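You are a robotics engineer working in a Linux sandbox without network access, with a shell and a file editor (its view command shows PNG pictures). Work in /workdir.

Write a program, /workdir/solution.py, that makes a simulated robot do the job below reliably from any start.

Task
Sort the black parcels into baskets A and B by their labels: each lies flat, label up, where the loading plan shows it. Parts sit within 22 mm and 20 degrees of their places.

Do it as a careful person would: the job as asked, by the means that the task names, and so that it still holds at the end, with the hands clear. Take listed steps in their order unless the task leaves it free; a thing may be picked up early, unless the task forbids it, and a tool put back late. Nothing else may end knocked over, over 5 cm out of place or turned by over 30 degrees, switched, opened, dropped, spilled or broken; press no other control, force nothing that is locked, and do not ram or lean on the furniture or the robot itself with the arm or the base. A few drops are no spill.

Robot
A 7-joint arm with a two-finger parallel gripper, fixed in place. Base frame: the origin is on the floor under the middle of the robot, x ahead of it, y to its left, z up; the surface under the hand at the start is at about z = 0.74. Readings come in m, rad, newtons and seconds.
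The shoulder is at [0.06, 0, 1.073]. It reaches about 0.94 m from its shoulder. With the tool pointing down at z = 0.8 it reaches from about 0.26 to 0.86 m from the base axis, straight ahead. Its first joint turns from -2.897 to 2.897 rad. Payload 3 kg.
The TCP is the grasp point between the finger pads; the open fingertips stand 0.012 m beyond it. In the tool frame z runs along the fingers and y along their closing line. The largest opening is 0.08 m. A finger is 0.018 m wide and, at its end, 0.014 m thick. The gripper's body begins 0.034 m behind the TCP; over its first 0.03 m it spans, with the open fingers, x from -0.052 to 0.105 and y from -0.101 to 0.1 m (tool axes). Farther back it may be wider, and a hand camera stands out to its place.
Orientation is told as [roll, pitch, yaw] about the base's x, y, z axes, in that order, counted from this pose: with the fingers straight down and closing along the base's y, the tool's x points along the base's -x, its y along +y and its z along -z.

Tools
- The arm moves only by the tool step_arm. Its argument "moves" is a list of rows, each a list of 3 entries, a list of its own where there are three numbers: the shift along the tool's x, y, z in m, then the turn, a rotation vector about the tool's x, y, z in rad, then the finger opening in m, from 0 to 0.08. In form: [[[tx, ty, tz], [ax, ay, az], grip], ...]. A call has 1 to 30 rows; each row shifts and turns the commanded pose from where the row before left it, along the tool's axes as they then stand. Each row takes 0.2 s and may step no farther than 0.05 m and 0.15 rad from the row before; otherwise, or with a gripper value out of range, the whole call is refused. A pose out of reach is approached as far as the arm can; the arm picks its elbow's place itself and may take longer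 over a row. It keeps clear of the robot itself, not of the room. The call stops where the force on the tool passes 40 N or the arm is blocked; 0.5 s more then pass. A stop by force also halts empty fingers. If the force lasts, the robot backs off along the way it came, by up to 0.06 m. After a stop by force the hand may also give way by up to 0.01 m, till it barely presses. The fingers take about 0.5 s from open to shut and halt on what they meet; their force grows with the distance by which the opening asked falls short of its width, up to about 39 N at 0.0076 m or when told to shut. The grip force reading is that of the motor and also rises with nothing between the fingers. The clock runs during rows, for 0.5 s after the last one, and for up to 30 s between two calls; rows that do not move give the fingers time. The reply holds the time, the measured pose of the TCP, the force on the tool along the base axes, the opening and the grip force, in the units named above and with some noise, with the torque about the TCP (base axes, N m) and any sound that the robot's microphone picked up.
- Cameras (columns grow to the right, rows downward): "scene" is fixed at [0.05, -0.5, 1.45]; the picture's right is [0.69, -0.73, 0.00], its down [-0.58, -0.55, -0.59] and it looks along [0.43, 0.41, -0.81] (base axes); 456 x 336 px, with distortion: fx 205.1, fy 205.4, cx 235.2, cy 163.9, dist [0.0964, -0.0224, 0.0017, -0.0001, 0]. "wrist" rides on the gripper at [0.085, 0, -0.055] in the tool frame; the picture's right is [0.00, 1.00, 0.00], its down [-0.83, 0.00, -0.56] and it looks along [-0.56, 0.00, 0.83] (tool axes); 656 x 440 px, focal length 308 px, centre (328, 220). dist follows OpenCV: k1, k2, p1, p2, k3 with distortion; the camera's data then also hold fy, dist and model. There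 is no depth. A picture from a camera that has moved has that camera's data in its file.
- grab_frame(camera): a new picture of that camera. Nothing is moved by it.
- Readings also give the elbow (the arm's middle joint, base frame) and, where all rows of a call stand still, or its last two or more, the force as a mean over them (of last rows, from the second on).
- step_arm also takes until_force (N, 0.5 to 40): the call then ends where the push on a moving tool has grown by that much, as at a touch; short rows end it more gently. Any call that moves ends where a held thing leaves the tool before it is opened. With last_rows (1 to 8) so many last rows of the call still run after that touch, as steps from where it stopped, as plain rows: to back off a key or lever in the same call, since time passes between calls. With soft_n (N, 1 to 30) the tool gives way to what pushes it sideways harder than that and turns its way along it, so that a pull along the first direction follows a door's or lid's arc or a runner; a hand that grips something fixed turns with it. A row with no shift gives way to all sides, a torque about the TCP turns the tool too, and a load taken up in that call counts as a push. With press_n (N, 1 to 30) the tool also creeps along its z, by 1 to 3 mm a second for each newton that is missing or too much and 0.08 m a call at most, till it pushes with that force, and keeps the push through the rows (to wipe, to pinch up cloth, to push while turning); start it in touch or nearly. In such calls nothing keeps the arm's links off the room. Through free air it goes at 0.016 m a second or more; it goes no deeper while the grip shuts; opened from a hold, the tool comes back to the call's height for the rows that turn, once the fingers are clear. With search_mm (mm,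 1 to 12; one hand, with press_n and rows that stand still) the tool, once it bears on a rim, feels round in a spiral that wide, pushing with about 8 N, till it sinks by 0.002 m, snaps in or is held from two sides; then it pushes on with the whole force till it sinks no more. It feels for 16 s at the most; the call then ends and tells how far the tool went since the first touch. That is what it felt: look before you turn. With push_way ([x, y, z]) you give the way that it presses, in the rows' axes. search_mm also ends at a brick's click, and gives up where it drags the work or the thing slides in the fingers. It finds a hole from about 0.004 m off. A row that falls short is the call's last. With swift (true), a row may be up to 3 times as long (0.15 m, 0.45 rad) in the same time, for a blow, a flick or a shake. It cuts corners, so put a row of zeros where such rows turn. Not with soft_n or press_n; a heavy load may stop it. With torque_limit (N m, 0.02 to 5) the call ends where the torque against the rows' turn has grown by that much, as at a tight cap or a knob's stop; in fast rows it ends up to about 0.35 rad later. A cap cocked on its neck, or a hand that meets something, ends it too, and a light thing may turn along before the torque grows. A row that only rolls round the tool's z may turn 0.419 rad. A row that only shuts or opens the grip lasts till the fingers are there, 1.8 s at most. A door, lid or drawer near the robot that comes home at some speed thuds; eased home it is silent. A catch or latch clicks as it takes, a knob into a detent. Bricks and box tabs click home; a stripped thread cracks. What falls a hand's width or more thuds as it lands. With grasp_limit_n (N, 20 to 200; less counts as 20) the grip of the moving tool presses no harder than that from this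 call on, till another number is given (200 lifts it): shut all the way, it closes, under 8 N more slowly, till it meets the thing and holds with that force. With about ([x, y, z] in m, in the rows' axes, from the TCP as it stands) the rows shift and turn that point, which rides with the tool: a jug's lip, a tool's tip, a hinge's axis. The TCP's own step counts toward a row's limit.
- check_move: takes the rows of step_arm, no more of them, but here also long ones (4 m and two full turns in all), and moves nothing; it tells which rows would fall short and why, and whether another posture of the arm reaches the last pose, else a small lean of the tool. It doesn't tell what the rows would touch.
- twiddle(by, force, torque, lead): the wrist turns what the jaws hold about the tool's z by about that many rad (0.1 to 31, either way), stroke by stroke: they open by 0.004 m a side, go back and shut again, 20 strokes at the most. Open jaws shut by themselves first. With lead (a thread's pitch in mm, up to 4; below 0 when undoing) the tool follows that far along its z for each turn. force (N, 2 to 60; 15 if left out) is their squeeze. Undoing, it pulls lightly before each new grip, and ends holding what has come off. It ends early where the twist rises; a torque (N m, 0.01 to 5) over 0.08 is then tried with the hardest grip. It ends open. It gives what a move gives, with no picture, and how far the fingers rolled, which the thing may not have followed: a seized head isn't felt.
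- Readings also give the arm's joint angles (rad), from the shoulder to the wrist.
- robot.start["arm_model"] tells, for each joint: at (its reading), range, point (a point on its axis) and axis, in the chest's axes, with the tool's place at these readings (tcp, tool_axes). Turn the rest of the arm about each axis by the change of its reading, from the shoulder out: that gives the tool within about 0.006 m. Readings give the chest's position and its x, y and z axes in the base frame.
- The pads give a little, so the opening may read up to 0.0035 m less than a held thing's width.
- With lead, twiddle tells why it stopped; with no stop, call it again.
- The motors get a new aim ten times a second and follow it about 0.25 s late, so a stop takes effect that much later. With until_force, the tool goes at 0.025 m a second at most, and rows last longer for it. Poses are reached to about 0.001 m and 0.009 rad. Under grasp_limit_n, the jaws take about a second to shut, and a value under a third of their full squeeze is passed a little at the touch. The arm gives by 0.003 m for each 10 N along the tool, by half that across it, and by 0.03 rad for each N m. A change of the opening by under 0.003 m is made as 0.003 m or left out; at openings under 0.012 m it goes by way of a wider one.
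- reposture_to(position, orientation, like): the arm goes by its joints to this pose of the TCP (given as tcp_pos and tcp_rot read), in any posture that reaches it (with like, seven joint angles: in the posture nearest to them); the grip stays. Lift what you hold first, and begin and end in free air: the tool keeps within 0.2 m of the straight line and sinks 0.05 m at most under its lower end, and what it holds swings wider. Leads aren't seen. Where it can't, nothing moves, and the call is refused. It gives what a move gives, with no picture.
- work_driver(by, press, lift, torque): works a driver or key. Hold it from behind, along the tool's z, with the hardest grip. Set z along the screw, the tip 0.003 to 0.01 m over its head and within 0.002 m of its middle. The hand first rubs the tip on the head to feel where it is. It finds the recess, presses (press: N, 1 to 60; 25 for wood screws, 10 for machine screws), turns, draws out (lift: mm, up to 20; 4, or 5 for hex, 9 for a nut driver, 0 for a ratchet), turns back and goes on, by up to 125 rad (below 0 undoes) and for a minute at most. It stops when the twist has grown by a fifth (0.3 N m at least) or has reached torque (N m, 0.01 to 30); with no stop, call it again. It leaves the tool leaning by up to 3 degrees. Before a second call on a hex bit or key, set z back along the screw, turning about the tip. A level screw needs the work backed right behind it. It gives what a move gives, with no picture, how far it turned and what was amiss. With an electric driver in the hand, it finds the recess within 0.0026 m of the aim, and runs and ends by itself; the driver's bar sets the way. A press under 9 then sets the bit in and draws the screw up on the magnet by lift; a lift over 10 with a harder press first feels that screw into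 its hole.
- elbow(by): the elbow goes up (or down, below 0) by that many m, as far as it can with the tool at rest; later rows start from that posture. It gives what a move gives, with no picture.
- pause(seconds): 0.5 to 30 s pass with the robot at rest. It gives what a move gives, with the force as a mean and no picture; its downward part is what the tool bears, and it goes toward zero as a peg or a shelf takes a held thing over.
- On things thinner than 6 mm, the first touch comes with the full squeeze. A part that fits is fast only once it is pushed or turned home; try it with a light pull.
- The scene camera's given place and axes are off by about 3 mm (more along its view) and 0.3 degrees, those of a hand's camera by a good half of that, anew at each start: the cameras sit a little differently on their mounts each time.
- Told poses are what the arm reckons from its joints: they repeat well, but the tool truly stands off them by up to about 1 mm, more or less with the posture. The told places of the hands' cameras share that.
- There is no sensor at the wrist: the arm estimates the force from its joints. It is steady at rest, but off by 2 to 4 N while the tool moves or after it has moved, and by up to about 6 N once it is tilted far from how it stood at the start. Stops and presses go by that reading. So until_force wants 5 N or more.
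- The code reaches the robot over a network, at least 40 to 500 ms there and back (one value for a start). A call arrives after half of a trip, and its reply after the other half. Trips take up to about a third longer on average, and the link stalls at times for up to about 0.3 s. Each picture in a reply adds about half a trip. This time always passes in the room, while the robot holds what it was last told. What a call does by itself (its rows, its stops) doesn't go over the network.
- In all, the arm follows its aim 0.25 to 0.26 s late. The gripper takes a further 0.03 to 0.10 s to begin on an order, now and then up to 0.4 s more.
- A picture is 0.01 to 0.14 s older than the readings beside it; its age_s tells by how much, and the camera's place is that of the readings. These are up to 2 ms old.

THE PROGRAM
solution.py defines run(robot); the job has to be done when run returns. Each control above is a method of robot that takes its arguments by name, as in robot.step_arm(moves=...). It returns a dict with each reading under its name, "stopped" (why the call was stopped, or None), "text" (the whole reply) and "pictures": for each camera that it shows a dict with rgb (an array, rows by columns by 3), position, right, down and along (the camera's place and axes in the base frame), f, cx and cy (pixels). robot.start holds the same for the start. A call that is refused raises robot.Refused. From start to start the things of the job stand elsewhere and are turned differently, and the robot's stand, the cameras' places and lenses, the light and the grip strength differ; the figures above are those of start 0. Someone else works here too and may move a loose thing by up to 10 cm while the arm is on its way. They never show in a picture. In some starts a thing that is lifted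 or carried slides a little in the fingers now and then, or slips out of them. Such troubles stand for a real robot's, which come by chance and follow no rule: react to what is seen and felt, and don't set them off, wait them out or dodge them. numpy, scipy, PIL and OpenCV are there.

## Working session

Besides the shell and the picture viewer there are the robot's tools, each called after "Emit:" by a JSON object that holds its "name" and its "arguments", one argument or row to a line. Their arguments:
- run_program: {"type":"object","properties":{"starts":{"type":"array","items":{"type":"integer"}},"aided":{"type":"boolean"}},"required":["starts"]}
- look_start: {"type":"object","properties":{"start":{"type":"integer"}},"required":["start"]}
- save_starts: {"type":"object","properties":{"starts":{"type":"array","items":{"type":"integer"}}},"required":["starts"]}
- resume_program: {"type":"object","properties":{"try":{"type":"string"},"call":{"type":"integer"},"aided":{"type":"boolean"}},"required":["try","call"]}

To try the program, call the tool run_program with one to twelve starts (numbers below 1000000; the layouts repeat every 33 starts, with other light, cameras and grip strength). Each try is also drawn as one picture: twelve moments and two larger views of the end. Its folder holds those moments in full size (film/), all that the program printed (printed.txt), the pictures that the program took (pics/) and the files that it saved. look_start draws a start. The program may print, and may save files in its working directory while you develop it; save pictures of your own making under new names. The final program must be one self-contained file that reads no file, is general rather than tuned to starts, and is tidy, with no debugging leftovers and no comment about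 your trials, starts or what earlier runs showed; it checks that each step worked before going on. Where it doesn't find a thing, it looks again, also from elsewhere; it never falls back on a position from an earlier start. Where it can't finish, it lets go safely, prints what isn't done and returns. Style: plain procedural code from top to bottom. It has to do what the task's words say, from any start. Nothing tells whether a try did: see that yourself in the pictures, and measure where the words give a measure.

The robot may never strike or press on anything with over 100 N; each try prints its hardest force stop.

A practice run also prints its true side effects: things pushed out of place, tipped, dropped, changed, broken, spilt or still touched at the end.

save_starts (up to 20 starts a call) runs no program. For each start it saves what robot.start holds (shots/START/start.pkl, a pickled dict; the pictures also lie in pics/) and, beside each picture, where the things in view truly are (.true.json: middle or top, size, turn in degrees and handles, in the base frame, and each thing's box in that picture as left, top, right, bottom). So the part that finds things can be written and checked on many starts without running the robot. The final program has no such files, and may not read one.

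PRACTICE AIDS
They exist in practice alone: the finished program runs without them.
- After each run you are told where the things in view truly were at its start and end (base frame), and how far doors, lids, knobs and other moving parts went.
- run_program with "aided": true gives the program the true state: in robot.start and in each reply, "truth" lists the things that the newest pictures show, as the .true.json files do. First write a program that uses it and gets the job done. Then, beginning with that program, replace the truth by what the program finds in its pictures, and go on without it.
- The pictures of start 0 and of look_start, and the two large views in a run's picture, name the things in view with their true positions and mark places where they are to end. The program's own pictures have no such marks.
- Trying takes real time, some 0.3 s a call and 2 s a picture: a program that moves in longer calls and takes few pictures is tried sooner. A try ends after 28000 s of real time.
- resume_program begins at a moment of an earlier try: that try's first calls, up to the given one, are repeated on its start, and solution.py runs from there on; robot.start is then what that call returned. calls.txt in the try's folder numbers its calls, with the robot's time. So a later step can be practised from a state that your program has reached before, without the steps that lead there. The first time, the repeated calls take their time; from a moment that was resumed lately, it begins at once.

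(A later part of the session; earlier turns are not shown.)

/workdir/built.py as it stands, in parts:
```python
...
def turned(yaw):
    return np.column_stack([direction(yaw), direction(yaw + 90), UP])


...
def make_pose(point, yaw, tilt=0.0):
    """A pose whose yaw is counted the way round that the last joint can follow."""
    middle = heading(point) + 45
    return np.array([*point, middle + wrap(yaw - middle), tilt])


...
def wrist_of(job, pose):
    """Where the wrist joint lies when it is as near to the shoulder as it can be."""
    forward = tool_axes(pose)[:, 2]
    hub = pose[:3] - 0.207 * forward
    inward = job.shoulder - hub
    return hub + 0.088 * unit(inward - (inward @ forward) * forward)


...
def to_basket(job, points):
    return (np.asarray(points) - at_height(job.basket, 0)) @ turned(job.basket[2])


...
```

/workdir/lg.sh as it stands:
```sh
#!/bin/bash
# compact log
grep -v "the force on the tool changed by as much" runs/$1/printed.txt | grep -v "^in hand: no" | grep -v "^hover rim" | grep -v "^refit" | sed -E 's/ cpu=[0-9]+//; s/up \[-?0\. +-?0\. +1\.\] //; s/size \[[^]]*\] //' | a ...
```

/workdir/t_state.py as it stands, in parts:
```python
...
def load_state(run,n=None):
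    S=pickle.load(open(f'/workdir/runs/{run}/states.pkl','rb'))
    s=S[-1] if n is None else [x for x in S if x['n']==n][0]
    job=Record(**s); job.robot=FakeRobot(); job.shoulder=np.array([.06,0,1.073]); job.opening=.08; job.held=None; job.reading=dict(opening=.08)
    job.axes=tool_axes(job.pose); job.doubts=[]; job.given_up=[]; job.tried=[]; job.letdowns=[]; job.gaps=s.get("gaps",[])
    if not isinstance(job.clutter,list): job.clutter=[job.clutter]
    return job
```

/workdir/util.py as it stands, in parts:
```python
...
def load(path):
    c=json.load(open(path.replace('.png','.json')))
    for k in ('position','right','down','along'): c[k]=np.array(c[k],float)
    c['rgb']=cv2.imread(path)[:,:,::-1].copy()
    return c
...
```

```bash
cd /workdir && cat src/30_read.py src/50_baskets.py src/55_plan.py; ls runs | tail -20; ls runs/015_start7 | head -20
```

```text
# ---------------------------------------------------------------- reading

def glyph_shape(ink):
    """Stroke directions of one character over a coarse grid, whatever its place, size and slant."""
    m = cv2.moments(ink)
    if m["m00"] < 1 or m["mu02"] < 1:
        return np.zeros(4 * 6 * 5, np.float32)
    slant = np.clip(m["mu11"] / m["mu02"], -0.3, 0.1)
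    tall = np.sqrt(m["mu02"] / m["m00"])
    wide = np.sqrt(max(m["mu20"] - 2 * slant * m["mu11"] + slant ** 2 * m["mu02"], 0) / m["m00"])
    sx, sy = max(wide, 0.4 * tall) / 6.5, tall / 8.5
    warp = np.array([[sx, slant * sy, 0], [0, sy, 0]])
    warp[:, 2] = np.array([m["m10"], m["m01"]]) / m["m00"] - warp[:, :2] @ [14.5, 17.5]
    image = cv2.warpAffine(ink, warp, (30, 36), flags=cv2.INTER_LINEAR | cv2.WARP_INVERSE_MAP)
    dy, dx = np.gradient(cv2.GaussianBlur(image, (0, 0), 1.0))
    strength, angle = np.hypot(dx, dy), np.arctan2(dy, dx)
    planes = np.dstack([strength * np.maximum(np.cos(2 * angle - k * np.pi / 2), 0) for k in range(4)])
    cells = cv2.resize(cv2.GaussianBlur(np.float32(planes), (0, 0), 1.8), (5, 6), interpolation=cv2.INTER_AREA)
    shape = cells.ravel() ** 0.7
    return unit(shape - shape.mean())


def draw_alphabet():
    """Shapes of the letters and digits in several fonts, weights and slants."""
    alphabet = {}
    fonts = (cv2.FONT_HERSHEY_SIMPLEX, cv2.FONT_HERSHEY_COMPLEX, cv2.FONT_HERSHEY_SCRIPT_SIMPLEX)
    for char, font, weight, slant in product("AB123456789", fonts, (3, 6), (0, 0.15, 0.3)):
        if char.isdigit() or font == cv2.FONT_HERSHEY_SIMPLEX:
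            ink = cv2.putText(np.zeros((80, 90), np.uint8), char, (15, 62), font, 2, 255, weight, cv2.LINE_AA)
            ink = cv2.warpAffine(np.float32(ink) / 255, np.float32([[1, -slant, 40 * slant], [0, 1, 0]]), (90, 80))
            alphabet.setdefault(char, []).append(glyph_shape(ink))
    return {char: np.array(shapes) for char, shapes in alphabet.items()}


ALPHABET = draw_alphabet()


def likeness(ink):
    shape = glyph_shape(ink)
    return {char: float((shapes @ shape).max()) for char, shapes in ALPHABET.items()}


def ink_of(paper):
    """How dark the strokes on a straightened piece of paper are, from 0 to 1."""
    paper = np.float32(paper / np.maximum(np.percentile(paper, 75, axis=1, keepdims=True), 1))
    blank = cv2.morphologyEx(cv2.GaussianBlur(paper, (0, 0), 1.0), cv2.MORPH_CLOSE, np.ones((15, 15)))
    ink = (1 - paper / np.maximum(blank, 0.01))[4:-4, 5:-5]
    return np.float32(np.clip(ink / max(np.percentile(ink, 97), 0.12) - 0.25, 0, 0.75) / 0.75)


def score_codes(image, quad, codes):
    """How well each code of a letter and a digit fits the label whose top left corner is quad[0]."""
    ink = ink_of(straightened(image, quad, 100, 56))
    rows, columns = np.indices(ink.shape)
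    cuts = [columns + slant * (rows - 24) - x for slant in (0, 0.1, 0.2) for x in range(38, 58, 2)]
    cut = min(cuts, key=lambda c: (ink * np.exp(-c ** 2 / 12)).sum() + 0.02 * abs(c[24, 47]))
    letter, digit = likeness(ink * (cut < 0)), likeness(ink * (cut >= 0))
    return np.array([(letter[code[0]] + digit[code[1]]) / 2 for code in codes])


def edge_of(quad):
    """Points along a quad's sides and their outward normals."""
    sides = np.roll(quad, -1, 0) - quad
    points = (quad + np.linspace(0.06, 0.94, 12)[:, None, None] * sides).reshape(-1, 2)
    return points, np.tile(unit(sides)[:, ::-1] * [1, -1], (12, 1))


def edge_quality(view, quad):
    """How much of a quad's edge is a sharp step from plain paper to something darker, mostly black."""
    points, normals = edge_of(quad)
    shift, paper, frame = falling_edges(view.grey, points, normals, 2.0)
    if np.mean(frame < 0.55 * paper) < 0.5:
        return 0.0
    plain = np.clip(1.3 - 4 * np.abs(sample(view.grey, points - 3.5 * normals) / np.median(paper) - 1), 0, 1)
    return np.mean(np.clip(1.2 - np.abs(shift) / 2, 0, 1) * (frame < 0.9 * paper) * (0.3 + 0.7 * plain))


def white_quads(view):
    """The four-sided white patches with dark surroundings, the largest and sharpest first."""
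    found = []
    white = np.where(view.hue < 0.1, cv2.GaussianBlur(view.grey, (0, 0), 0.6), 0)
    for level, thread in product(np.percentile(white, 99.5) * np.arange(0.25, 0.95, 0.07), (1, 3)):
        mask = cv2.morphologyEx(np.uint8(white > level), cv2.MORPH_OPEN, np.ones((thread, thread)))
        outlines, tree = cv2.findContours(mask, cv2.RETR_CCOMP, cv2.CHAIN_APPROX_SIMPLE)
        for outline, links in zip(outlines, tree[0] if outlines else ()):
            area = cv2.contourArea(outline)
            quad = fit_quad(view.grey, outline) if links[3] < 0 and 300 < area < 45000 else None
            quality = 0 if quad is None or sample(view.hidden, quad, 1).all() else edge_quality(view, quad)
            if quality > 0.7:
                found.append((quality + 0.4 * np.log(area), quad))
    return [quad for _, quad in sorted(found, key=lambda entry: -entry[0])]


def find_labels(view, codes):
    """The labels that a view shows whole and legibly: for each code its corners from the top left on, clockwise."""
    labels, taken = {}, []
    for quad in white_quads(view):
        if any(cv2.pointPolygonTest(np.float32(other), quad.mean(0), False) > 0 for other in taken):
            continue
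        scores = np.array([score_codes(view.grey, np.roll(quad, -k, 0), codes) for k in range(4)])
        turn, index = np.unravel_index(scores.argmax(), scores.shape)
        second, best = np.sort(scores.ravel())[-2:]
        points, normals = edge_of(quad)
        whole = not sample(view.hidden, points + 2 * normals, 1).any()
        if best > 0.66:
            taken.append(quad)
        if whole and best > max(0.73, second + 0.03, labels.get(codes[index], (0,))[0]):
            labels[codes[index]] = best, np.roll(quad, -turn, 0)
    return {code: quad for code, (_, quad) in labels.items()}


# ---------------------------------------------------------------- the baskets

def from_basket(job, points):
    """Base frame points for points given as u, v and height."""
    return np.asarray(points) @ turned(job.basket[2]).T + at_height(job.basket, 0)


def to_basket(job, points):
    return (np.asarray(points) - at_height(job.basket, 0)) @ turned(job.basket[2])


def basket_ring(job, side, half, z, step=0.006):
    outline = rounded_outline(half, BASKET_CORNER, step)[0] + [side * BASKET_PITCH / 2, 0]
    return from_basket(job, at_height(outline, z))


def in_basket(job, point):
    return bool((np.abs(to_basket(job, point)[:2]) < RIM_HALF + [BASKET_PITCH / 2, 0]).all())


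def side_of(job, point):
    return 1 if to_basket(job, point)[0] > 0 else -1


def ground_at(job, point):
    return BASKET_FLOOR if in_basket(job, point) else TABLE


def basket_green(view):
    return np.uint8(view.hue > 0.26)


def draw_rim():
    """Points and outward normals of the rims' outer edge, less the handles and where the baskets meet."""
    points, normals = rounded_outline(RIM_HALF, BASKET_CORNER, 0.005)
    keep = (normals[:, 0] > -0.5) & (np.abs(points[:, 0]) > 0.058)
    points, normals = points[keep] + [BASKET_PITCH / 2, 0], normals[keep]
    return at_height(np.vstack([points, -points]), RIM_EDGE), at_height(np.vstack([normals, -normals]), 0)


RIM, RIM_NORMALS = draw_rim()


def rim_pixels(view, basket, points):
    return project(view, points @ turned(basket[2]).T + at_height(basket, 0))


def rim_edges(view, basket, reach):
    """The rim points found near where they should show, with their pixels and normals, and how many should."""
    pixels = rim_pixels(view, basket, RIM)
    normals = unit(rim_pixels(view, basket, RIM + 0.001 * np.cross(UP, RIM_NORMALS)) - pixels)[:, ::-1] * [-1, 1]
    camera = (view.position - at_height(basket, 0)) @ turned(basket[2])
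    shown = ((RIM - camera) * RIM_NORMALS).sum(1) > 0
    for offset in (-6, 0, 6):
        shown &= sample(view.blocked, pixels + offset * normals, 1) == 0
    shift, inside, outside = falling_edges(view.green, pixels, normals, reach)
    found = shown & (inside > 0.22 * sample(view.bright, pixels - 3 * normals)) & (outside < 0.6 * inside)
    return RIM[found], (pixels + shift[:, None] * normals)[found], normals[found], shown.sum()


def fit_rim(views, basket, reaches, calibrate=False):
    """Fits the baskets' x, y and yaw to the views. Also gives the camera's fix and the share of rim that agrees."""
    def fix_of(guess):
        return guess[3:] if calibrate else np.zeros(6)

    def misses(guess):
        return [((rim_pixels(corrected(view, fix_of(guess)), guess, points) - pixels) * normals).sum(1)
                for view, (points, pixels, normals, _) in zip(views, edges)]

    start = np.r_[basket, np.zeros(6 * calibrate)]
    spread = np.array([0.02, 0.02, 5, *[0.0015] * 3, *[0.003] * 3])[:len(start)]
    guess = start
    for reach in reaches:
        edges = [rim_edges(corrected(view, fix_of(guess)), guess, reach) for view in views]
        guess = least_squares(lambda x: np.concatenate([*misses(x), 2 * (x - start) / spread]), guess,
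                              x_scale=spread, loss="soft_l1", f_scale=reach / 3).x
    agreeing = np.sum(np.abs(np.concatenate(misses(guess))) < 2.0)
    return guess[:3], fix_of(guess), agreeing / max(sum(shown for *_, shown in edges), 20)


def outline_baskets(view):
    """The baskets' rough x, y and yaw from the green in a view, and whether all of them was seen."""
    green = cv2.morphologyEx(basket_green(view), cv2.MORPH_CLOSE, np.ones((3, 3)))
    outlines = [outline for outline in outlines_of(green, 5) if cv2.contourArea(outline) > 3000]
    if not outlines:
        return None, False
    points = on_level(view, np.vstack(outlines), RIM_EDGE)
    middle, size, yaw = cv2.minAreaRect(np.float32(points[:, :2]))
    right = heading(middle) - 90
    basket = np.r_[middle, right + wrap(yaw + 90 * (size[1] > size[0]) - right, 180)]
    return basket, bool(np.abs(np.sort(size) / 2 - [RIM_HALF[1], RIM_HALF[0] + BASKET_PITCH / 2]).max() < 0.015)


def tag_score(job, view, side):
    """How much more the tag on a basket's far wall looks like an A than like a B."""
    corners = [[-0.08, MOUTH_HALF[1], BASKET_TOP], [0.08, MOUTH_HALF[1], BASKET_TOP],
               [0.08, FLOOR_HALF[1], BASKET_FLOOR], [-0.08, FLOOR_HALF[1], BASKET_FLOOR]]
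    quad = project(view, from_basket(job, np.array(corners) + [side * BASKET_PITCH / 2, 0, 0]))
    tags = outlines_of(straightened(np.uint8(view.hue > 0.08) | view.blocked, quad, 200, 108) == 0, 15)
    if not tags:
        return 0.0
    x, y, width, height = cv2.boundingRect(tags[0])
    paper = straightened(view.grey, quad, 200, 108)[y:y + height, x:x + width]
    scores = likeness(ink_of(paper[:-height // 10, width // 6:-width // 6]))
    return scores["A"] - scores["B"]


# ---------------------------------------------------------------- the plan

def label_axes(corners):
    """A label's reading direction, its upward direction and its normal as columns, and its size."""
    along = (corners[1] + corners[2] - corners[0] - corners[3]) / 2
    across = (corners[0] + corners[1] - corners[2] - corners[3]) / 2
    normal = unit(np.cross(along, across))
    axes = np.column_stack([unit(along), np.cross(normal, unit(along)), normal])
    return axes, np.linalg.norm([along, across], axis=1)


def pale_green(view):
    return np.uint8((view.hue > 0.07) & (view.hue < 0.21) & (view.bright > 0.6 * np.median(view.bright)))


def locate_board(views):
    """A point of the plan amid its cells and the axes of its board, from two views, or None."""
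    labels = []
    for view in views:
        view.hidden = np.ones_like(view.hidden)
        for outline in outlines_of(pale_green(view), 3)[:2]:
            cv2.fillConvexPoly(view.hidden, cv2.convexHull(outline), 0)
        view.hidden |= view.blocked
        labels.append(find_labels(view, ALL_CODES))
    cells = [triangulate(views, [labels[0][code], labels[1][code]]) for code in labels[0] if code in labels[1]]
    points = np.array([corners for corners, miss in cells if miss < 0.003]).reshape(-1, 3)
    if len(points) < 16:
        return None
    normal = np.linalg.svd(points - points.mean(0))[2][2]
    normal *= np.sign(normal[2])
    right = unit(np.cross(UP, normal))
    return points.mean(0), np.column_stack([right, np.cross(normal, right), normal])


def read_cell(grey, outline):
    """The code in one cell of the straightened plan, or None."""
    inner = cv2.erode(cv2.fillConvexPoly(np.zeros(grey.shape, np.uint8), outline, 1), np.ones((5, 5))) > 0
    papers = outlines_of(inner & (grey > 0.7 * np.percentile(grey[inner], 90)), 1)
    x, y, width, height = cv2.boundingRect(papers[0])
    scores = score_codes(grey, np.array([[0, 0], [1, 0], [1, 1], [0, 1]]) * [width, height] + [x, y], ALL_CODES)
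    second, best = np.sort(scores)[-2:]
    return ALL_CODES[scores.argmax()] if best > max(0.75, second + 0.02) else None


def read_board(view, origin, axes):
    """The places that the plan shows, by code, and the board's corners. None unless the view shows it whole."""
    dot, canvas = 0.0007, np.array([1000, 700])
    frame = np.array([[-1, 1], [1, 1], [1, -1], [-1, -1]]) * canvas * dot / 2
    quad = project(view, origin + frame @ axes[:, :2].T)
    grey, green, pale, shown = (straightened(image, quad, *canvas)
                                for image in (view.grey, view.green, pale_green(view), 1 - view.blocked))
    panels = sorted((np.array(cv2.boundingRect(outline)) for outline in outlines_of(pale, 5)[:2]), key=lambda r: r[0])
    if len(panels) < 2 or np.abs(panels[0][1:] - panels[1][1:]).max() * dot > 0.005:
        return None
    scale = BASKET_PITCH / (panels[1][0] - panels[0][0])
    places = {}
    for side, (x, y, width, height) in zip((-1, 1), panels):
        panel = np.s_[y:y + height, x:x + width]
        if shown[panel].mean() < 0.97 or abs(height / width / (FLOOR_HALF[1] / FLOOR_HALF[0]) - 1) > 0.1:
            return None
        for outline in outlines_of(green[panel] < 0.5 * np.median(green[panel]), 15):
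            middle, size, _ = cv2.minAreaRect(outline)
            spot = (np.array(middle) + 0.5 - [width / 2, height / 2]) * [scale, -scale]
            if min(size) * scale > 0.025 and (np.abs(spot) < FLOOR_HALF - 0.01).all():
                size = np.sort(size)[::-1] * np.sqrt(cv2.contourArea(outline) / np.prod(size)) * scale
                places[read_cell(grey[panel], outline) or len(places)] = Record(
                    side=side, spot=spot, size=np.r_[size + 0.002, USUAL_HEIGHT], label=None, sightings=[],
                    measures=np.zeros((0, 4)))
    if not places or not set(places) <= set(ALL_CODES):
        return None
    left, top = (panels[0][:2] - canvas / 2) * [dot, -dot] + [-0.02, 0.06]
    right = (panels[1][0] + panels[1][2] - canvas[0] / 2) * dot + 0.02
    return places, origin + box_corners([left, (TABLE - origin[2]) / axes[2, 1]], [right, top]) @ axes[:, :2].T

009_start15
009_start18
009_start6
010_start10
011_start10
011_start2
011_start3
011_start6
012_start0
012_start1
012_start10
012_start4
012_start5
012_start7
013_start2
014_start4
015_start1
015_start4
015_start6
015_start7
calls.txt
film
film.png
pics
printed.txt
solution.py
states.pkl
```

```bash
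cd /workdir && ./lg.sh 015_start7 200; ls runs/015_start7/film
```

```text
basket [  0.376    0.4027 -44.9991] [ 1.1  0.1  4.5  1.4 -6.2  1. ] 1.0 tags 2.13
   merits 0.68 0.66 blob [288.  29. 754.] [ 0.  0. -1.] [65. 35. 27.] 3.0
   merits 0.56 0.53 blob [-419.   -9.  754.] [ 0.  0. -1.] [74. 37. 27.] 2.0
== #44 t=63 n=13 stow B2 [-317. -121.  754.] yaw -14 | [(-317, -121, 756, -14, 0), (170, 27, 759, 0, 0)]
== #68 t=117 n=13 carry B6 [118. 107. 853.] yaw 8 up [-0.23  0.38  0.9 ] | [(118, 107, 865, 3, 0), (350, -100, 781, 3, 0)]
Trying again: a parcel is not where it was.
   merits 0.07 0.11 blob [284.  24. 758.] [0. 1. 0.] [74. 36. 26.] 2.6
   merits 0.17 0.24 blob [285.  29. 758.] [0. 1. 0.] [65. 37. 24.] 2.3
   merits 0.34 0.19 blob [  52. -247.  754.] [ 0.  0. -1.] [74. 37. 27.] 2.0
   merits 1.09 1.09 blob [-416.  -10.  753.] [ 0.  0. -1.] [74. 37. 26.] 3.0
   merits 0.56 0.35 blob [ -59. -243.  759.] [0. 1. 0.] [74. 37. 27.] 1.8
   merits 0.89 0.85 blob [289.  29. 753.] [ 0.  0. -1.] [65. 37. 25.] 2.0
   merits 0.68 0.64 blob [288.  27. 753.] [ 0.  0. -1.] [65. 36. 26.] 3.0
== #137 t=225 n=13 push B2 [170.  25. 757.] yaw 0 | [(170, -
== #152 t=254 n=13 stow A1 [447. 166. 752.] yaw -26 | [(447, 166, 756, 154, 0), (-170, 26, 759, -180, 0)]
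in hand [-0.6  1.2 -0.4] -0.1
== #174 t=293 n=13 push A1 [-169.   27.  755.] yaw 0 | [(-16
== #189 t=321 n=13 carry None [-416.  -10.  753.] yaw -90 up [ 0.  0. -1.] | [(-416, -31, 759, 90, -30), (-422, -45, 798, 60, 60)]
   #199 stopped: stopped in row 4: the held thing left the tool; the commanded pose is now the measured one [0.0576, 0.679, 0.8112] [0.1, -0.9, 1.6]
Trying again: a move ended early (stopped in row 4: the held thing left the tool; the commanded pose is now the measured one).
   merits 0.64 0.64 blob [-417.   -8.  753.] [ 0.  0. -1.] [74. 37. 27.] 3.0
== #212 t=358 n=13 carry None [-417.   -8.  753.] yaw 86 up [ 0.  0. -1.] | [(-418, -29, 759, 86, -30), (-422, -20, 798, 56, 60)]
   #231 short: row 2, 3, 4, 5, 6, 7, 8 (row 2: the arm is stretched; short by 0.027 m and 0.785 rad; another posture of the a
   #232 short: row 2, 3, 4, 5, 6, 7 (row 2: the arm is stretched; short by 0.027 m and 0.785 rad; another posture of the arm 
== #233 t=393 n=13 carry None [-424.  -24.  777.] yaw -82 up [-1. -0. -0.] | [(-424, -24, 798, -123, 0), (-450, 0, 798, -93, 0)]
== #253 t=428 n=13 carry None [-449.   -0.  777.] yaw 64 up [-1. -0. -0.] | [(-449, -6, 798, 87, -45), (409, -119, 759, -63, 45)]
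== #274 t=470 n=13 stow B4 [ 401. -101.  754.] yaw 117 | [(401, -101, 756, 117, 0), (170, 27, 759, 0, 0)]
in hand [ 1.  -0.2 -0.6] 0.0
== #297 t=511 n=13 push B4 [170.  27. 756.] yaw 0 | [(169, -
== #309 t=532 n=13 carry B3 [118. 102. 859.] yaw 8 up [-0.23  0.22  0.95] | [(118, 102, 868, 5, 0), (425, 75, 775, 5, 0)]
replan
   merits 0.66 0.52 blob [  52. -241.  759.] [0. 1. 0.] [65. 38. 32.] 3.0
   merits 0.1 0.1 blob [284.  25. 758.] [0. 1. 0.] [65. 37. 26.] 2.9
   merits 0.16 0.24 blob [294.  27. 759.] [ 0.   -0.77  0.63] [64. 35. 25.] 2.5
== #326 t=554 n=13 carry None [294.  27. 759.] yaw -91 up [ 0.   -0.77  0.63] | [(304, 27, 765, 179, 0), (335, 25, 767, 179, 0)]
   merits 0.66 0.65 blob [323.  25. 754.] [ 0.  0. -1.] [65. 37. 27.] 3.0
   merits 0.27 0.39 blob [559. 290. 760.] [-0.04 -0.71  0.7 ] [65. 37. 24.] 2.0
== #354 t=600 n=14 carry A7 [320. 186. 756.] yaw -75 | [(320, 186, 756, -165, 0), (350, 175, 756, -165, 0)]
== #374 t=634 n=14 stow A7 [352. 176. 756.] yaw -75 | [(352, 176, 756, 105, 0), (-170, -27, 759, -180, 0)]
   #384 stopped: stopped in row 5: the held thing left the tool; the commanded pose is now the measured one [0.7452, 0.2818, 0.8697] [-0.7, -0.5, 1.0]
Trying again: a move ended early (stopped in row 5: the held thing left the tool; the commanded pose is now the measured one).
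   merits 0.57 0.51 blob [324.  26. 754.] [ 0.  0. -1.] [64. 36. 27.] 3.0
   merits 0.74 0.75 blob [429. 200. 753.] [ 0.  0. -1.] [65. 38. 27.] 3.0
== #396 t=666 n=14 carry A2 [-323.  -43.  755.] yaw -1 | [(-323, -43, 759, 179, 18), (-375, -50, 759, -151, 18)]
== #416 t=702 n=14 stow A2 [-375.  -50.  755.] yaw 30 | [(-375, -50, 756, 30, 0), (-75, 27, 759, 0, 0)]
== #439 t=742 n=14 push A2 [-77.  27. 758.] yaw 0 | [(-77, -
== #454 t=768 n=14 carry B1 [-524.  -99.  754.] yaw 111 | [(-524, -99, 756, 111, 0), (-450, -100, 756, 111, 0)]
== #473 t=799 n=14 stow B1 [-449. -101.  754.] yaw 111 | [(-449, -101, 756, -69, 0), (75, 26, 759, -180, 0)]
== #496 t=839 n=14 push B1 [ 76.  27. 757.] yaw 1 | [(76, -2
== #511 t=867 n=14 stow B3 [445.  50. 751.] yaw -150 | [(445, 50, 756, 30, 0), (75, 24, 759, -180, 0)]
in hand [-0.1  0.8 -0.5] -0.5
== #533 t=907 n=14 push B3 [ 77.  26. 754.] yaw 0 | [(77, -1
== #545 t=928 n=14 carry None [427. 201. 753.] yaw 84 up [ 0.  0. -1.] | [(426, 184, 759, 84, -30), (376, -70, 789, 84, 60)]
== #564 t=961 n=14 carry None [375. -70. 773.] yaw -50 up [-1. -0.  0.] | [(374, -75, 789, 74, -45), (434, 121, 759, -166, 45)]
   #575 stopped: stopped in row 3: the arm was blocked (forearm on something outside); the commanded pose is now the measured one [0.7731, 0.1816, 0.7966] [0.6, 0.2, 0.9]
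Trying again: the parcel met something on its way down.
   merits 0.73 0.69 blob [323.  26. 753.] [ 0.  0. -1.] [65. 34. 27.] 3.0
   merits 0.29 0.3 blob [449. 126. 773.] [-1.  0.  0.] [65. 37. 27.] 3.0
   merits 0.66 0.61 blob [322.  23. 754.] [ 0.  0. -1.] [64. 37. 27.] 3.0
   merits 0.3 0.29 blob [448. 124. 773.] [-1.  0.  0.] [65. 36. 27.] 3.0
== #604 t=1032 n=13 carry None [448. 124. 773.] yaw -95 up [-1.  0.  0.] | [(448, 118, 789, 85, -45), (433, 126, 759, 175, 45)]
replan
== #609 t=1040 n=13 carry None [449. 125. 773.] yaw -109 up [-1.  0.  0.] | [(448, 120, 789, 71, -45), (434, 122, 759, -169, 45)]
   #620 stopped: stopped in row 8: the arm was blocked (forearm on something outside); the commanded pose is now the measured one [0.774, 0.1814, 0.7721] [0.7, -0.8, 0.6]
== #628 t=1073 n=13 stow A7 [454. 128. 756.] yaw -164 | [(454, 128, 756, 16, 0), (-170, -27, 759, -180, 0)]
== #652 t=1115 n=13 push A7 [-171.  -25.  759.] yaw -1 | [(-
== #667 t=1143 n=13 stow A5 [487. -60. 751.] yaw 48 | [(487, -60, 756, -132, 0), (-170, -27, 759, -180, 0)]
in hand [-0.8  0.4 -0.3] 0.2
== #689 t=1182 n=13 push A5 [-169.  -26.  754.] yaw 0 | [(-1
== #701 t=1203 n=13 carry B5 [-294.  133.  755.] yaw -88 | [(-304, 132, 756, 2, 0), (-384, -30, 756, 32, 0)]
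== #721 t=1236 n=13 stow B5 [-374.  -24.  755.] yaw -58 | [(-374, -24, 756, 122, 0), (75, -29, 759, -180, 0)]
== #743 t=1272 n=13 carry A4 [-442.  149.  754.] yaw -80 | [(-442, 149, 759, -80, 18), (-375, -25, 759, -80, 18)]
== #762 t=1302 n=13 stow A4 [-377.  -25.  754.] yaw -80 | [(-377, -25, 756, -80, 0), (-75, 27, 759, 0, 0)]
== #785 t=1344 n=13 push A4 [-72.  26. 757.] yaw 0 | [(-75, 
== #797 t=1365 n=13 carry None [320.  19. 754.] yaw 88 up [ 0.  0. -1.] | [(320, 19, 756, 178, 0), (425, -25, 756, 178, 0)]
== #817 t=1398 n=13 carry None [425. -25. 754.] yaw 90 up [-0. -0. -1.] | [(425, -9, 759, 90, 45), (428, -30, 788, 120, -45)]
== #836 t=1432 n=13 carry None [424. -25. 772.] yaw 177 up [1. 0. 0.] | [(422, -20, 788, 120, 60), (433, -39, 759, 120, -30)]
== #855 t=1464 n=13 stow A3 [425. -23. 754.] yaw -60 | [(425, -23, 756, 120, 0), (-170, 28, 759, -180, 0)]
in hand [-0.   0.6 -1. ] -0.2
== #877 t=1500 n=13 carry B6 [ 304. -114.  752.] yaw -55 | [(309, -122, 759, -55, 18), (381, -108, 759, -55, 18)]
== #897 t=1534 n=13 stow B6 [375. -99. 752.] yaw -55 | [(375, -99, 756, -55, 0), (170, -28, 759, 0, 0)]
   #907 stopped: stopped in row 9: the held thing left the tool; the commanded pose is now the measured one [0.5262, 0.1662, 0.8746] [-0.3, 0.0, 1.1]
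Trying again: a move ended early (stopped in row 9: the held thing left the tool; the commanded pose is now the measured one).
== #928 t=1579 n=13 push B4 [170.  36. 756.] yaw 0 | [(170, 
== #940 t=1600 n=13 carry B6 [316. -78. 752.] yaw -41 | [(324, -84, 759, -41, 18), (382, -82, 759, -41, 18)]
== #959 t=1628 n=13 stow B6 [376. -75. 752.] yaw -41 | [(376, -75, 756, -41, 0), (170, -27, 759, 0, 0)]
in hand [ 1.2 -0.  -0.5] 0.8
== #981 t=1662 n=13 drag A6 [-314.  292.  755.] yaw -161 | [(-352, 263, 785, -60, 32), (-390, 118, 785, -60, 32)]
== #996 t=1691 n=13 stow A6 [-352.  147.  755.] yaw -161 | [(-352, 147, 756, -161, 0), (-75, -27, 759, 0, 0)]
   #1006 stopped: stopped in row 4: the held thing left the tool; the commanded pose is now the measured one [0.2313, 0.7546, 0.8712] [-0.1, -1.0, 0.6]
Trying again: a move ended early (stopped in row 4: the held thing left the tool; the commanded pose is now the measured one).
== #1018 t=1723 n=13 stow A6 [-352.  152.  755.] yaw -178 | [(-362, 152, 756, -178, 0), (-72, -27, 759, 0, 0)]
in hand [ 1.3 -0.4 -0.6] -0.3
== #1040 t=1765 n=13 check
== #1064 t=1803 n=13 check
END # 1068 t 1810.8 cpu 125
A1 1,-0,0 | A2 -2,-0,1 | A3 -1,-3,0 | A4 3,4,-0 | A5 1,-5,-0 | A6 -7,7,0 | A7 -2,-0,-0 | B1 0,-1,1 | B2 0,2,1 | B3 1,5,-0 | B4 0,6,1 | B5 1,4,-0 | B6 -0,5,0 | 
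All parcels are in their places.
00_0s.png
01_46s.png
02_100s.png
03_164s.png
04_265s.png
05_414s.png
06_644s.png
07_795s.png
08_983s.png
09_1212s.png
10_1497s.png
11_1811s.png
```

View /workdir/runs/015_start7/film.png

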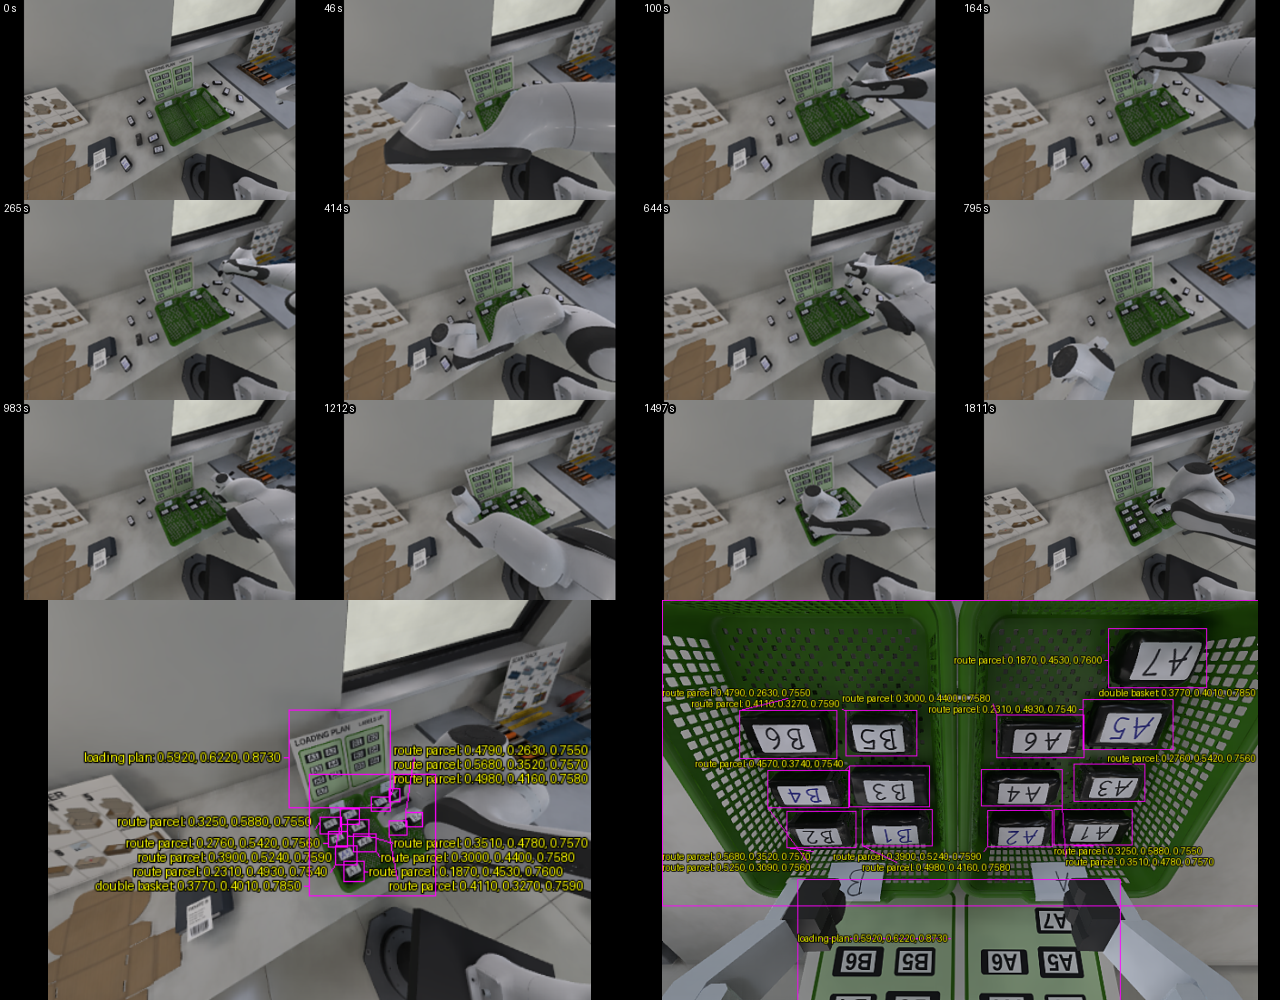

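```bash
cd /workdir && python3 -c "
from PIL import Image
im=Image.open('runs/015_start7/film/08_983s.png'); print(im.size); im.resize((im.width*3,im.height*3),Image.LANCZOS).save('v/a.png')"; sed -n 570,578p runs/015_start7/calls.txt | cut -c1-400; sed -n 618,622p runs/015_start7/calls.txt | cut -c1-400; python3 - <<'E'
import pickle
s=pickle.load(open('/workdir/shots/2/start.pkl','rb'))
print(s.keys()); print(s['arm_model'])
E
```

```text
(640, 400)
570 971.3 s step_arm
571 974.2 s step_arm
572 975.8 s step_arm
573 976.1 s check_move
574 982.6 s step_arm
575 983.9 s step_arm
576 984.9 s step_arm
577 986.8 s step_arm
578 987.1 s check_move
618 1054.9 s check_move
619 1061.2 s step_arm
620 1063.6 s step_arm
621 1064.7 s step_arm
622 1065.9 s step_arm
dict_keys(['stopped', 'text', 't', 'tcp_pos', 'tcp_rot', 'contact_force', 'wrist_torque', 'opening', 'grasp_force', 'joint angles', 'elbow', 'chest position', 'chest axes', 'pictures', 'arm_model'])
{'at': [-0.17209, -0.34994, -0.01955, 2.50961, -0.00785, 0.98384, -0.18605], 'range': [[-2.86234, 2.86234], [-1.72788, 1.72788], [-2.86234, 2.86234], [0.10472, 3.03687], [-2.86234, 2.86234], [-0.57596, 3.12414], [-3.64774, 2.07694]], 'point': [[0.06, 0.0, 0.0], [0.06, 0.0, 0.0], [-0.0467, 0.0186, 0.2969], [0.0293, 0.0037, 0.3251], [0.3881, -0.0645, 0.1804], [0.3881, -0.0645, 0.1804], [0.4743, -0.0807, 0.0733]], 'axis': [[0.0, 0.0, 1.0], [0.1713, 0.9852, 0.0], [-0.3377, 0.0587, 0.9394], [0.1893, 0.9819, 0.0067], [0.8172, -0.1538, -0.5555], [0.1851, 0.9827, 0.0002], [-0.0019, 0.0006, -1.0]], 'slides': [False, False, False, False, False, False, False], 'tcp': [0.4742, -0.0807, -0.0267], 'tool_axes': [[-1.0, 0.0001, 0.0019], [0.0001, 1.0, 0.0006], [-0.0019, 0.0006, -1.0]]}
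```

View /workdir/v/a.png

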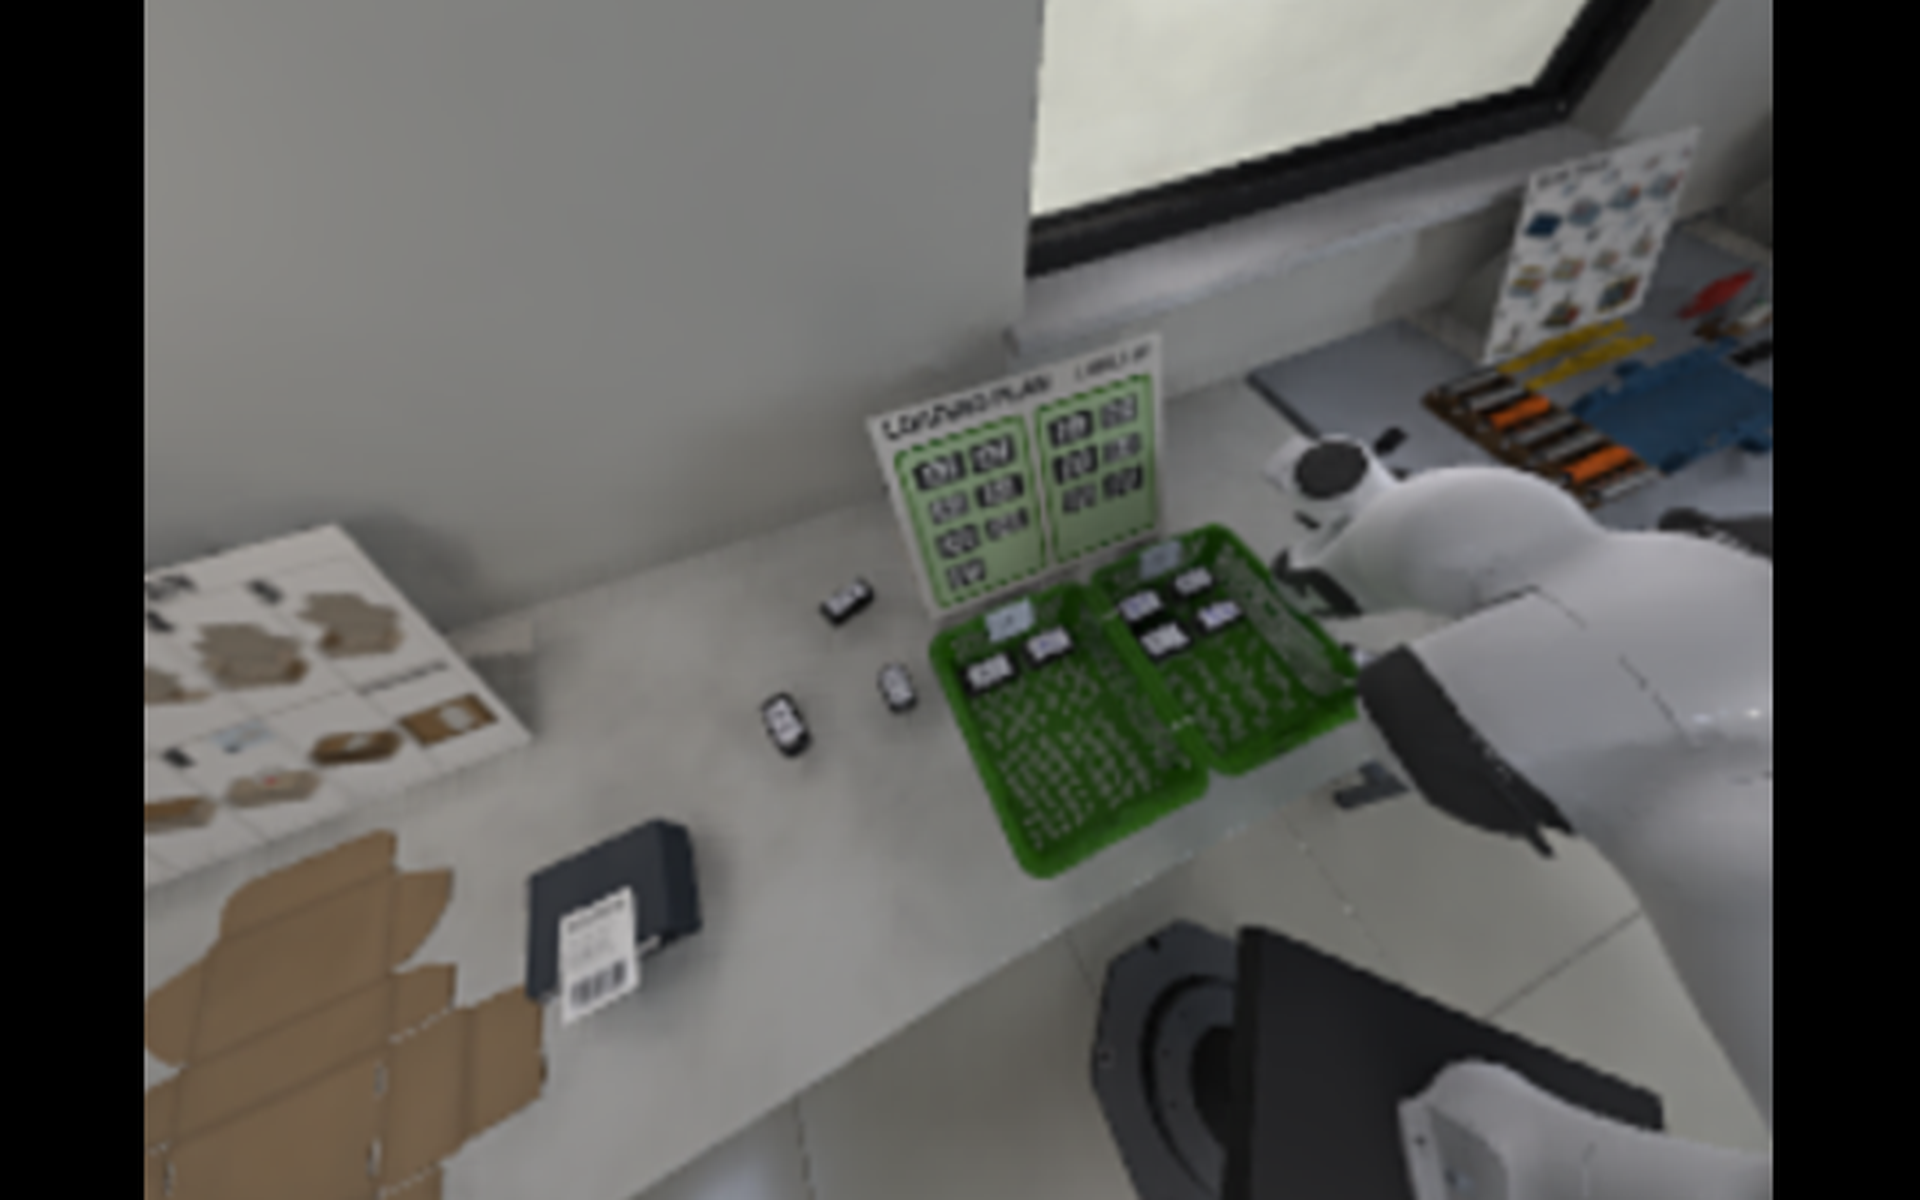

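```bash
cd /workdir && cat > solution.py <<'E'
import pickle
def run(robot):
    s = robot.start
    print({k: v for k, v in s.items() if k not in ("pictures", "text")})
    robot.grab_frame(camera="scene")
E
```

```text
(no output)
```

Emit:
{"name": "resume_program", "arguments": {
  "try": "015_start7",
  "call": 575
}}

```text
start 7: the program ran to its end; ended at 984 s after 1 calls; force stops 0; side effects: lot a7 is still touched; picture: runs/016_start7/film.png
truly, at the start (base frame, m): 
truly, at the end (base frame, m): route parcel middle [0.324, 0.588, 0.755], turned -45.0 degrees; route parcel middle [0.39, 0.524, 0.759], turned -44.0 degrees; route parcel middle [0.167, 0.816, 0.754], turned -125.0 degrees; route parcel middle [0.682, 0.019, 0.751], turned 3.0 degrees; route parcel middle [0.357, 0.828, 0.755], turned 154.0 degrees; route parcel middle [0.784, 0.174, 0.792], turned 149.0 degrees; route parcel middle [0.498, 0.416, 0.758], turned -44.0 degrees; route parcel middle [0.568, 0.352, 0.757], turned -44.0 degrees; route parcel middle [0.458, 0.374, 0.754], turned -45.0 degrees; route parcel middle [0.524, 0.308, 0.756], turned -44.0 degrees; route parcel middle [0.26, 0.701, 0.755], turned -132.0 degrees; route parcel middle [0.515, 0.108, 0.752], turned -100.0 degrees; steel roller middle [1.079, -0.137, 0.764], turned -135.0 degrees; brake roller middle [1.11, -0.106, 0.764], turned 45.0 degrees; steel roller middle [1.045, -0.171, 0.764], turned 45.0 degrees
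truly, parts that move: brown mailer right inner wall turns from 90 (shut) to 0 (open) degrees: 0 at the start, 0 to 0 on the way, 0 at the end
{'stopped': 'stopped in row 3: the arm was blocked (forearm on something outside); the commanded pose is now the measured one', 't': 983.9, 'tcp_pos': [0.7731, 0.1815, 0.7963], 'tcp_rot': [-0.019, 0.788, 2.581], 'contact_force': [0.6, 0.2, 0.9], 'wrist_torque': [0.07, -0.01, 0.04], 'opening': 0.0416, 'grasp_force': 22.8, 'joint angles': [0.991, 1.107, -0.806, 1.728, -0.176, 0.136, -1.74], 'elbow': [0.279, 0.2249, 1.1642], "joints allow a turn about the tool's z of": [4.712, -2.443], 'the forearm leant on something, up to 44 N': '', 'chest position': [-0.0002, -0.0001, 1.0731], 'chest axes': [[1.0, 0.0, 0.0], [0.0, 1.0, 0.0], [0.0, 0.0, 1.0]], 'hardest press of base, trunk or arm so far': '43 N', 'stops so far': 1, 'stopped in row 3': 'the arm was blocked (forearm on something outside); the commanded pose is now the measured one', 'arm_model': {'at': [-0.00681, -0.35814, -0.02112, 2.55394, -0.01082, 0.94475, -0.02059], 'range': [[-2.86234, 2.86234], [-1.72788, 1.72788], [-2.86234, 2.86234], [0.10472, 3.03687], [-2.86234, 2.86234], [-0.57596, 3.12414], [-3.64774, 2.07694]], 'point': [[0.06, 0.0, 0.0], [0.06, 0.0, 0.0], [-0.0507, 0.0008, 0.296], [0.0265, -0.0015, 0.3249], [0.3861, -0.0099, 0.167], [0.3861, -0.0099, 0.167], [0.4741, -0.0119, 0.0601]], 'axis': [[0.0, 0.0, 1.0], [0.0068, 1.0, 0.0], [-0.3504, 0.0024, 0.9366], [0.0266, 0.9996, 0.0074], [0.8107, -0.0172, -0.5852], [0.0203, 0.9998, -0.0014], [0.001, -0.0014, -1.0]], 'slides': [False, False, False, False, False, False, False], 'tcp': [0.4742, -0.012, -0.0399], 'tool_axes': [[-1.0, -0.0003, -0.001], [-0.0003, 1.0, -0.0014], [0.001, -0.0014, -1.0]]}}
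```

View /workdir/runs/016_start7/film.png

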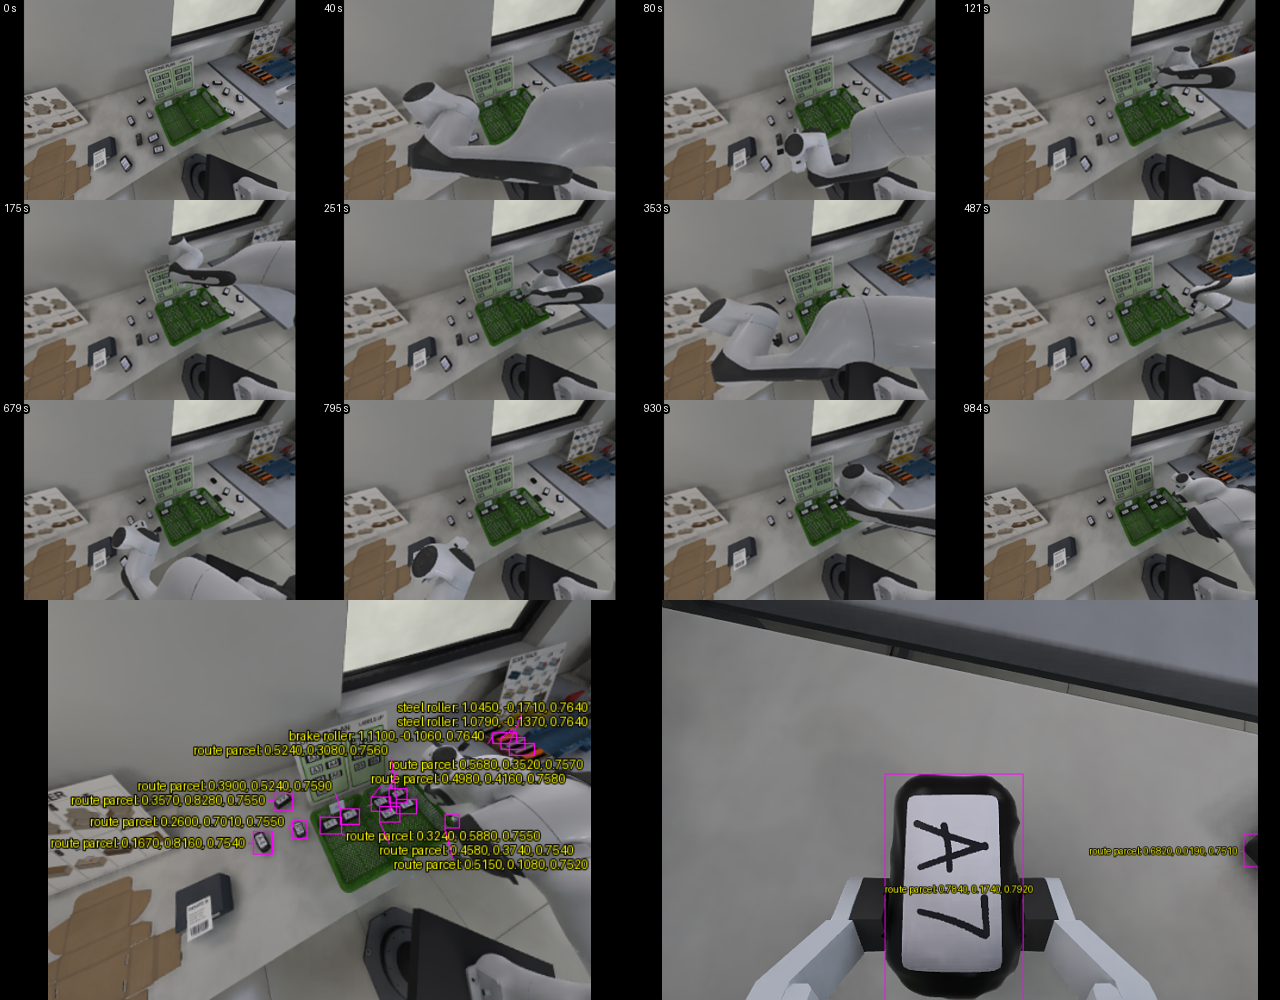

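```bash
cd /workdir && cat > fk.py <<'E'
import numpy as np
from scipy.spatial.transform import Rotation as R
M={'at': [-0.00681, -0.35814, -0.02112, 2.55394, -0.01082, 0.94475, -0.02059], 'point': [[0.06, 0.0, 0.0], [0.06, 0.0, 0.0], [-0.0507, 0.0008, 0.296], [0.0265, -0.0015, 0.3249], [0.3861, -0.0099, 0.167], [0.3861, -0.0099, 0.167], [0.4741, -0.0119, 0.0601]], 'axis': [[0.0, 0.0, 1.0], [0.0068, 1.0, 0.0], [-0.3504, 0.0024, 0.9366], [0.0266, 0.9996, 0.0074], [0.8107, -0.0172, -0.5852], [0.0203, 0.9998, -0.0014], [0.001, -0.0014, -1.0]], 'tcp': [0.4742, -0.012, -0.0399], 'tool_axes': [[-1.0, -0.0003, -0.001], [-0.0003, 1.0, -0.0014], [0.001, -0.0014, -1.0]]}
def fk(q,chest=(0,0,1.073)):
    P=np.array(M['point']+[M['tcp']]); A=np.array(M['axis']+M['tool_axes'])
    for i in range(7):
        r=R.from_rotvec(A[i]/np.linalg.norm(A[i])*(q[i]-M['at'][i])).as_matrix()
        P[i+1:]=P[i]+(P[i+1:]-P[i])@r.T; A[i+1:]=A[i+1:]@r.T
    return P+chest,A
if __name__=='__main__':
    from t_state import *
    job=load_state('015_start7',564)
    P,A=fk([0.991, 1.107, -0.806, 1.728, -0.176, 0.136, -1.74])
    print(P, to_basket(job,P), A@turned(job.basket[2]),sep='\n')
    pose=make_pose(np.array([0.7731, 0.1815, 0.7963]),-166-45,45); print(to_basket(job,wrist_of(job,pose)))
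E
python3 fk.py
```

```text
[[0.06   0.     1.073 ]
 [0.06   0.     1.073 ]
 [0.2148 0.2365 1.2143]
 [0.2786 0.2253 1.1633]
 [0.5924 0.1878 0.9299]
 [0.5924 0.1878 0.9299]
 [0.7116 0.2176 0.866 ]
 [0.7725 0.1816 0.7954]]
[[ 0.061  -0.5081  1.073 ]
 [ 0.061  -0.5081  1.073 ]
 [ 0.0033 -0.2314  1.2143]
 [ 0.0563 -0.1942  1.1633]
 [ 0.3047  0.0011  0.9299]
 [ 0.3047  0.0011  0.9299]
 [ 0.3679  0.1065  0.866 ]
 [ 0.4365  0.1241  0.7954]]
[[ 0.      0.      1.    ]
 [-0.979  -0.204   0.    ]
 [-0.1825  0.8756  0.4472]
 [-0.7436  0.1747 -0.6453]
 [ 0.6638  0.3078 -0.6817]
 [-0.7182  0.0082 -0.6958]
 [ 0.686   0.176  -0.706 ]
 [ 0.6883  0.1577  0.7081]
 [ 0.236  -0.9717 -0.013 ]
 [ 0.686   0.176  -0.706 ]]
[0.2965 0.0032 0.9234]
```

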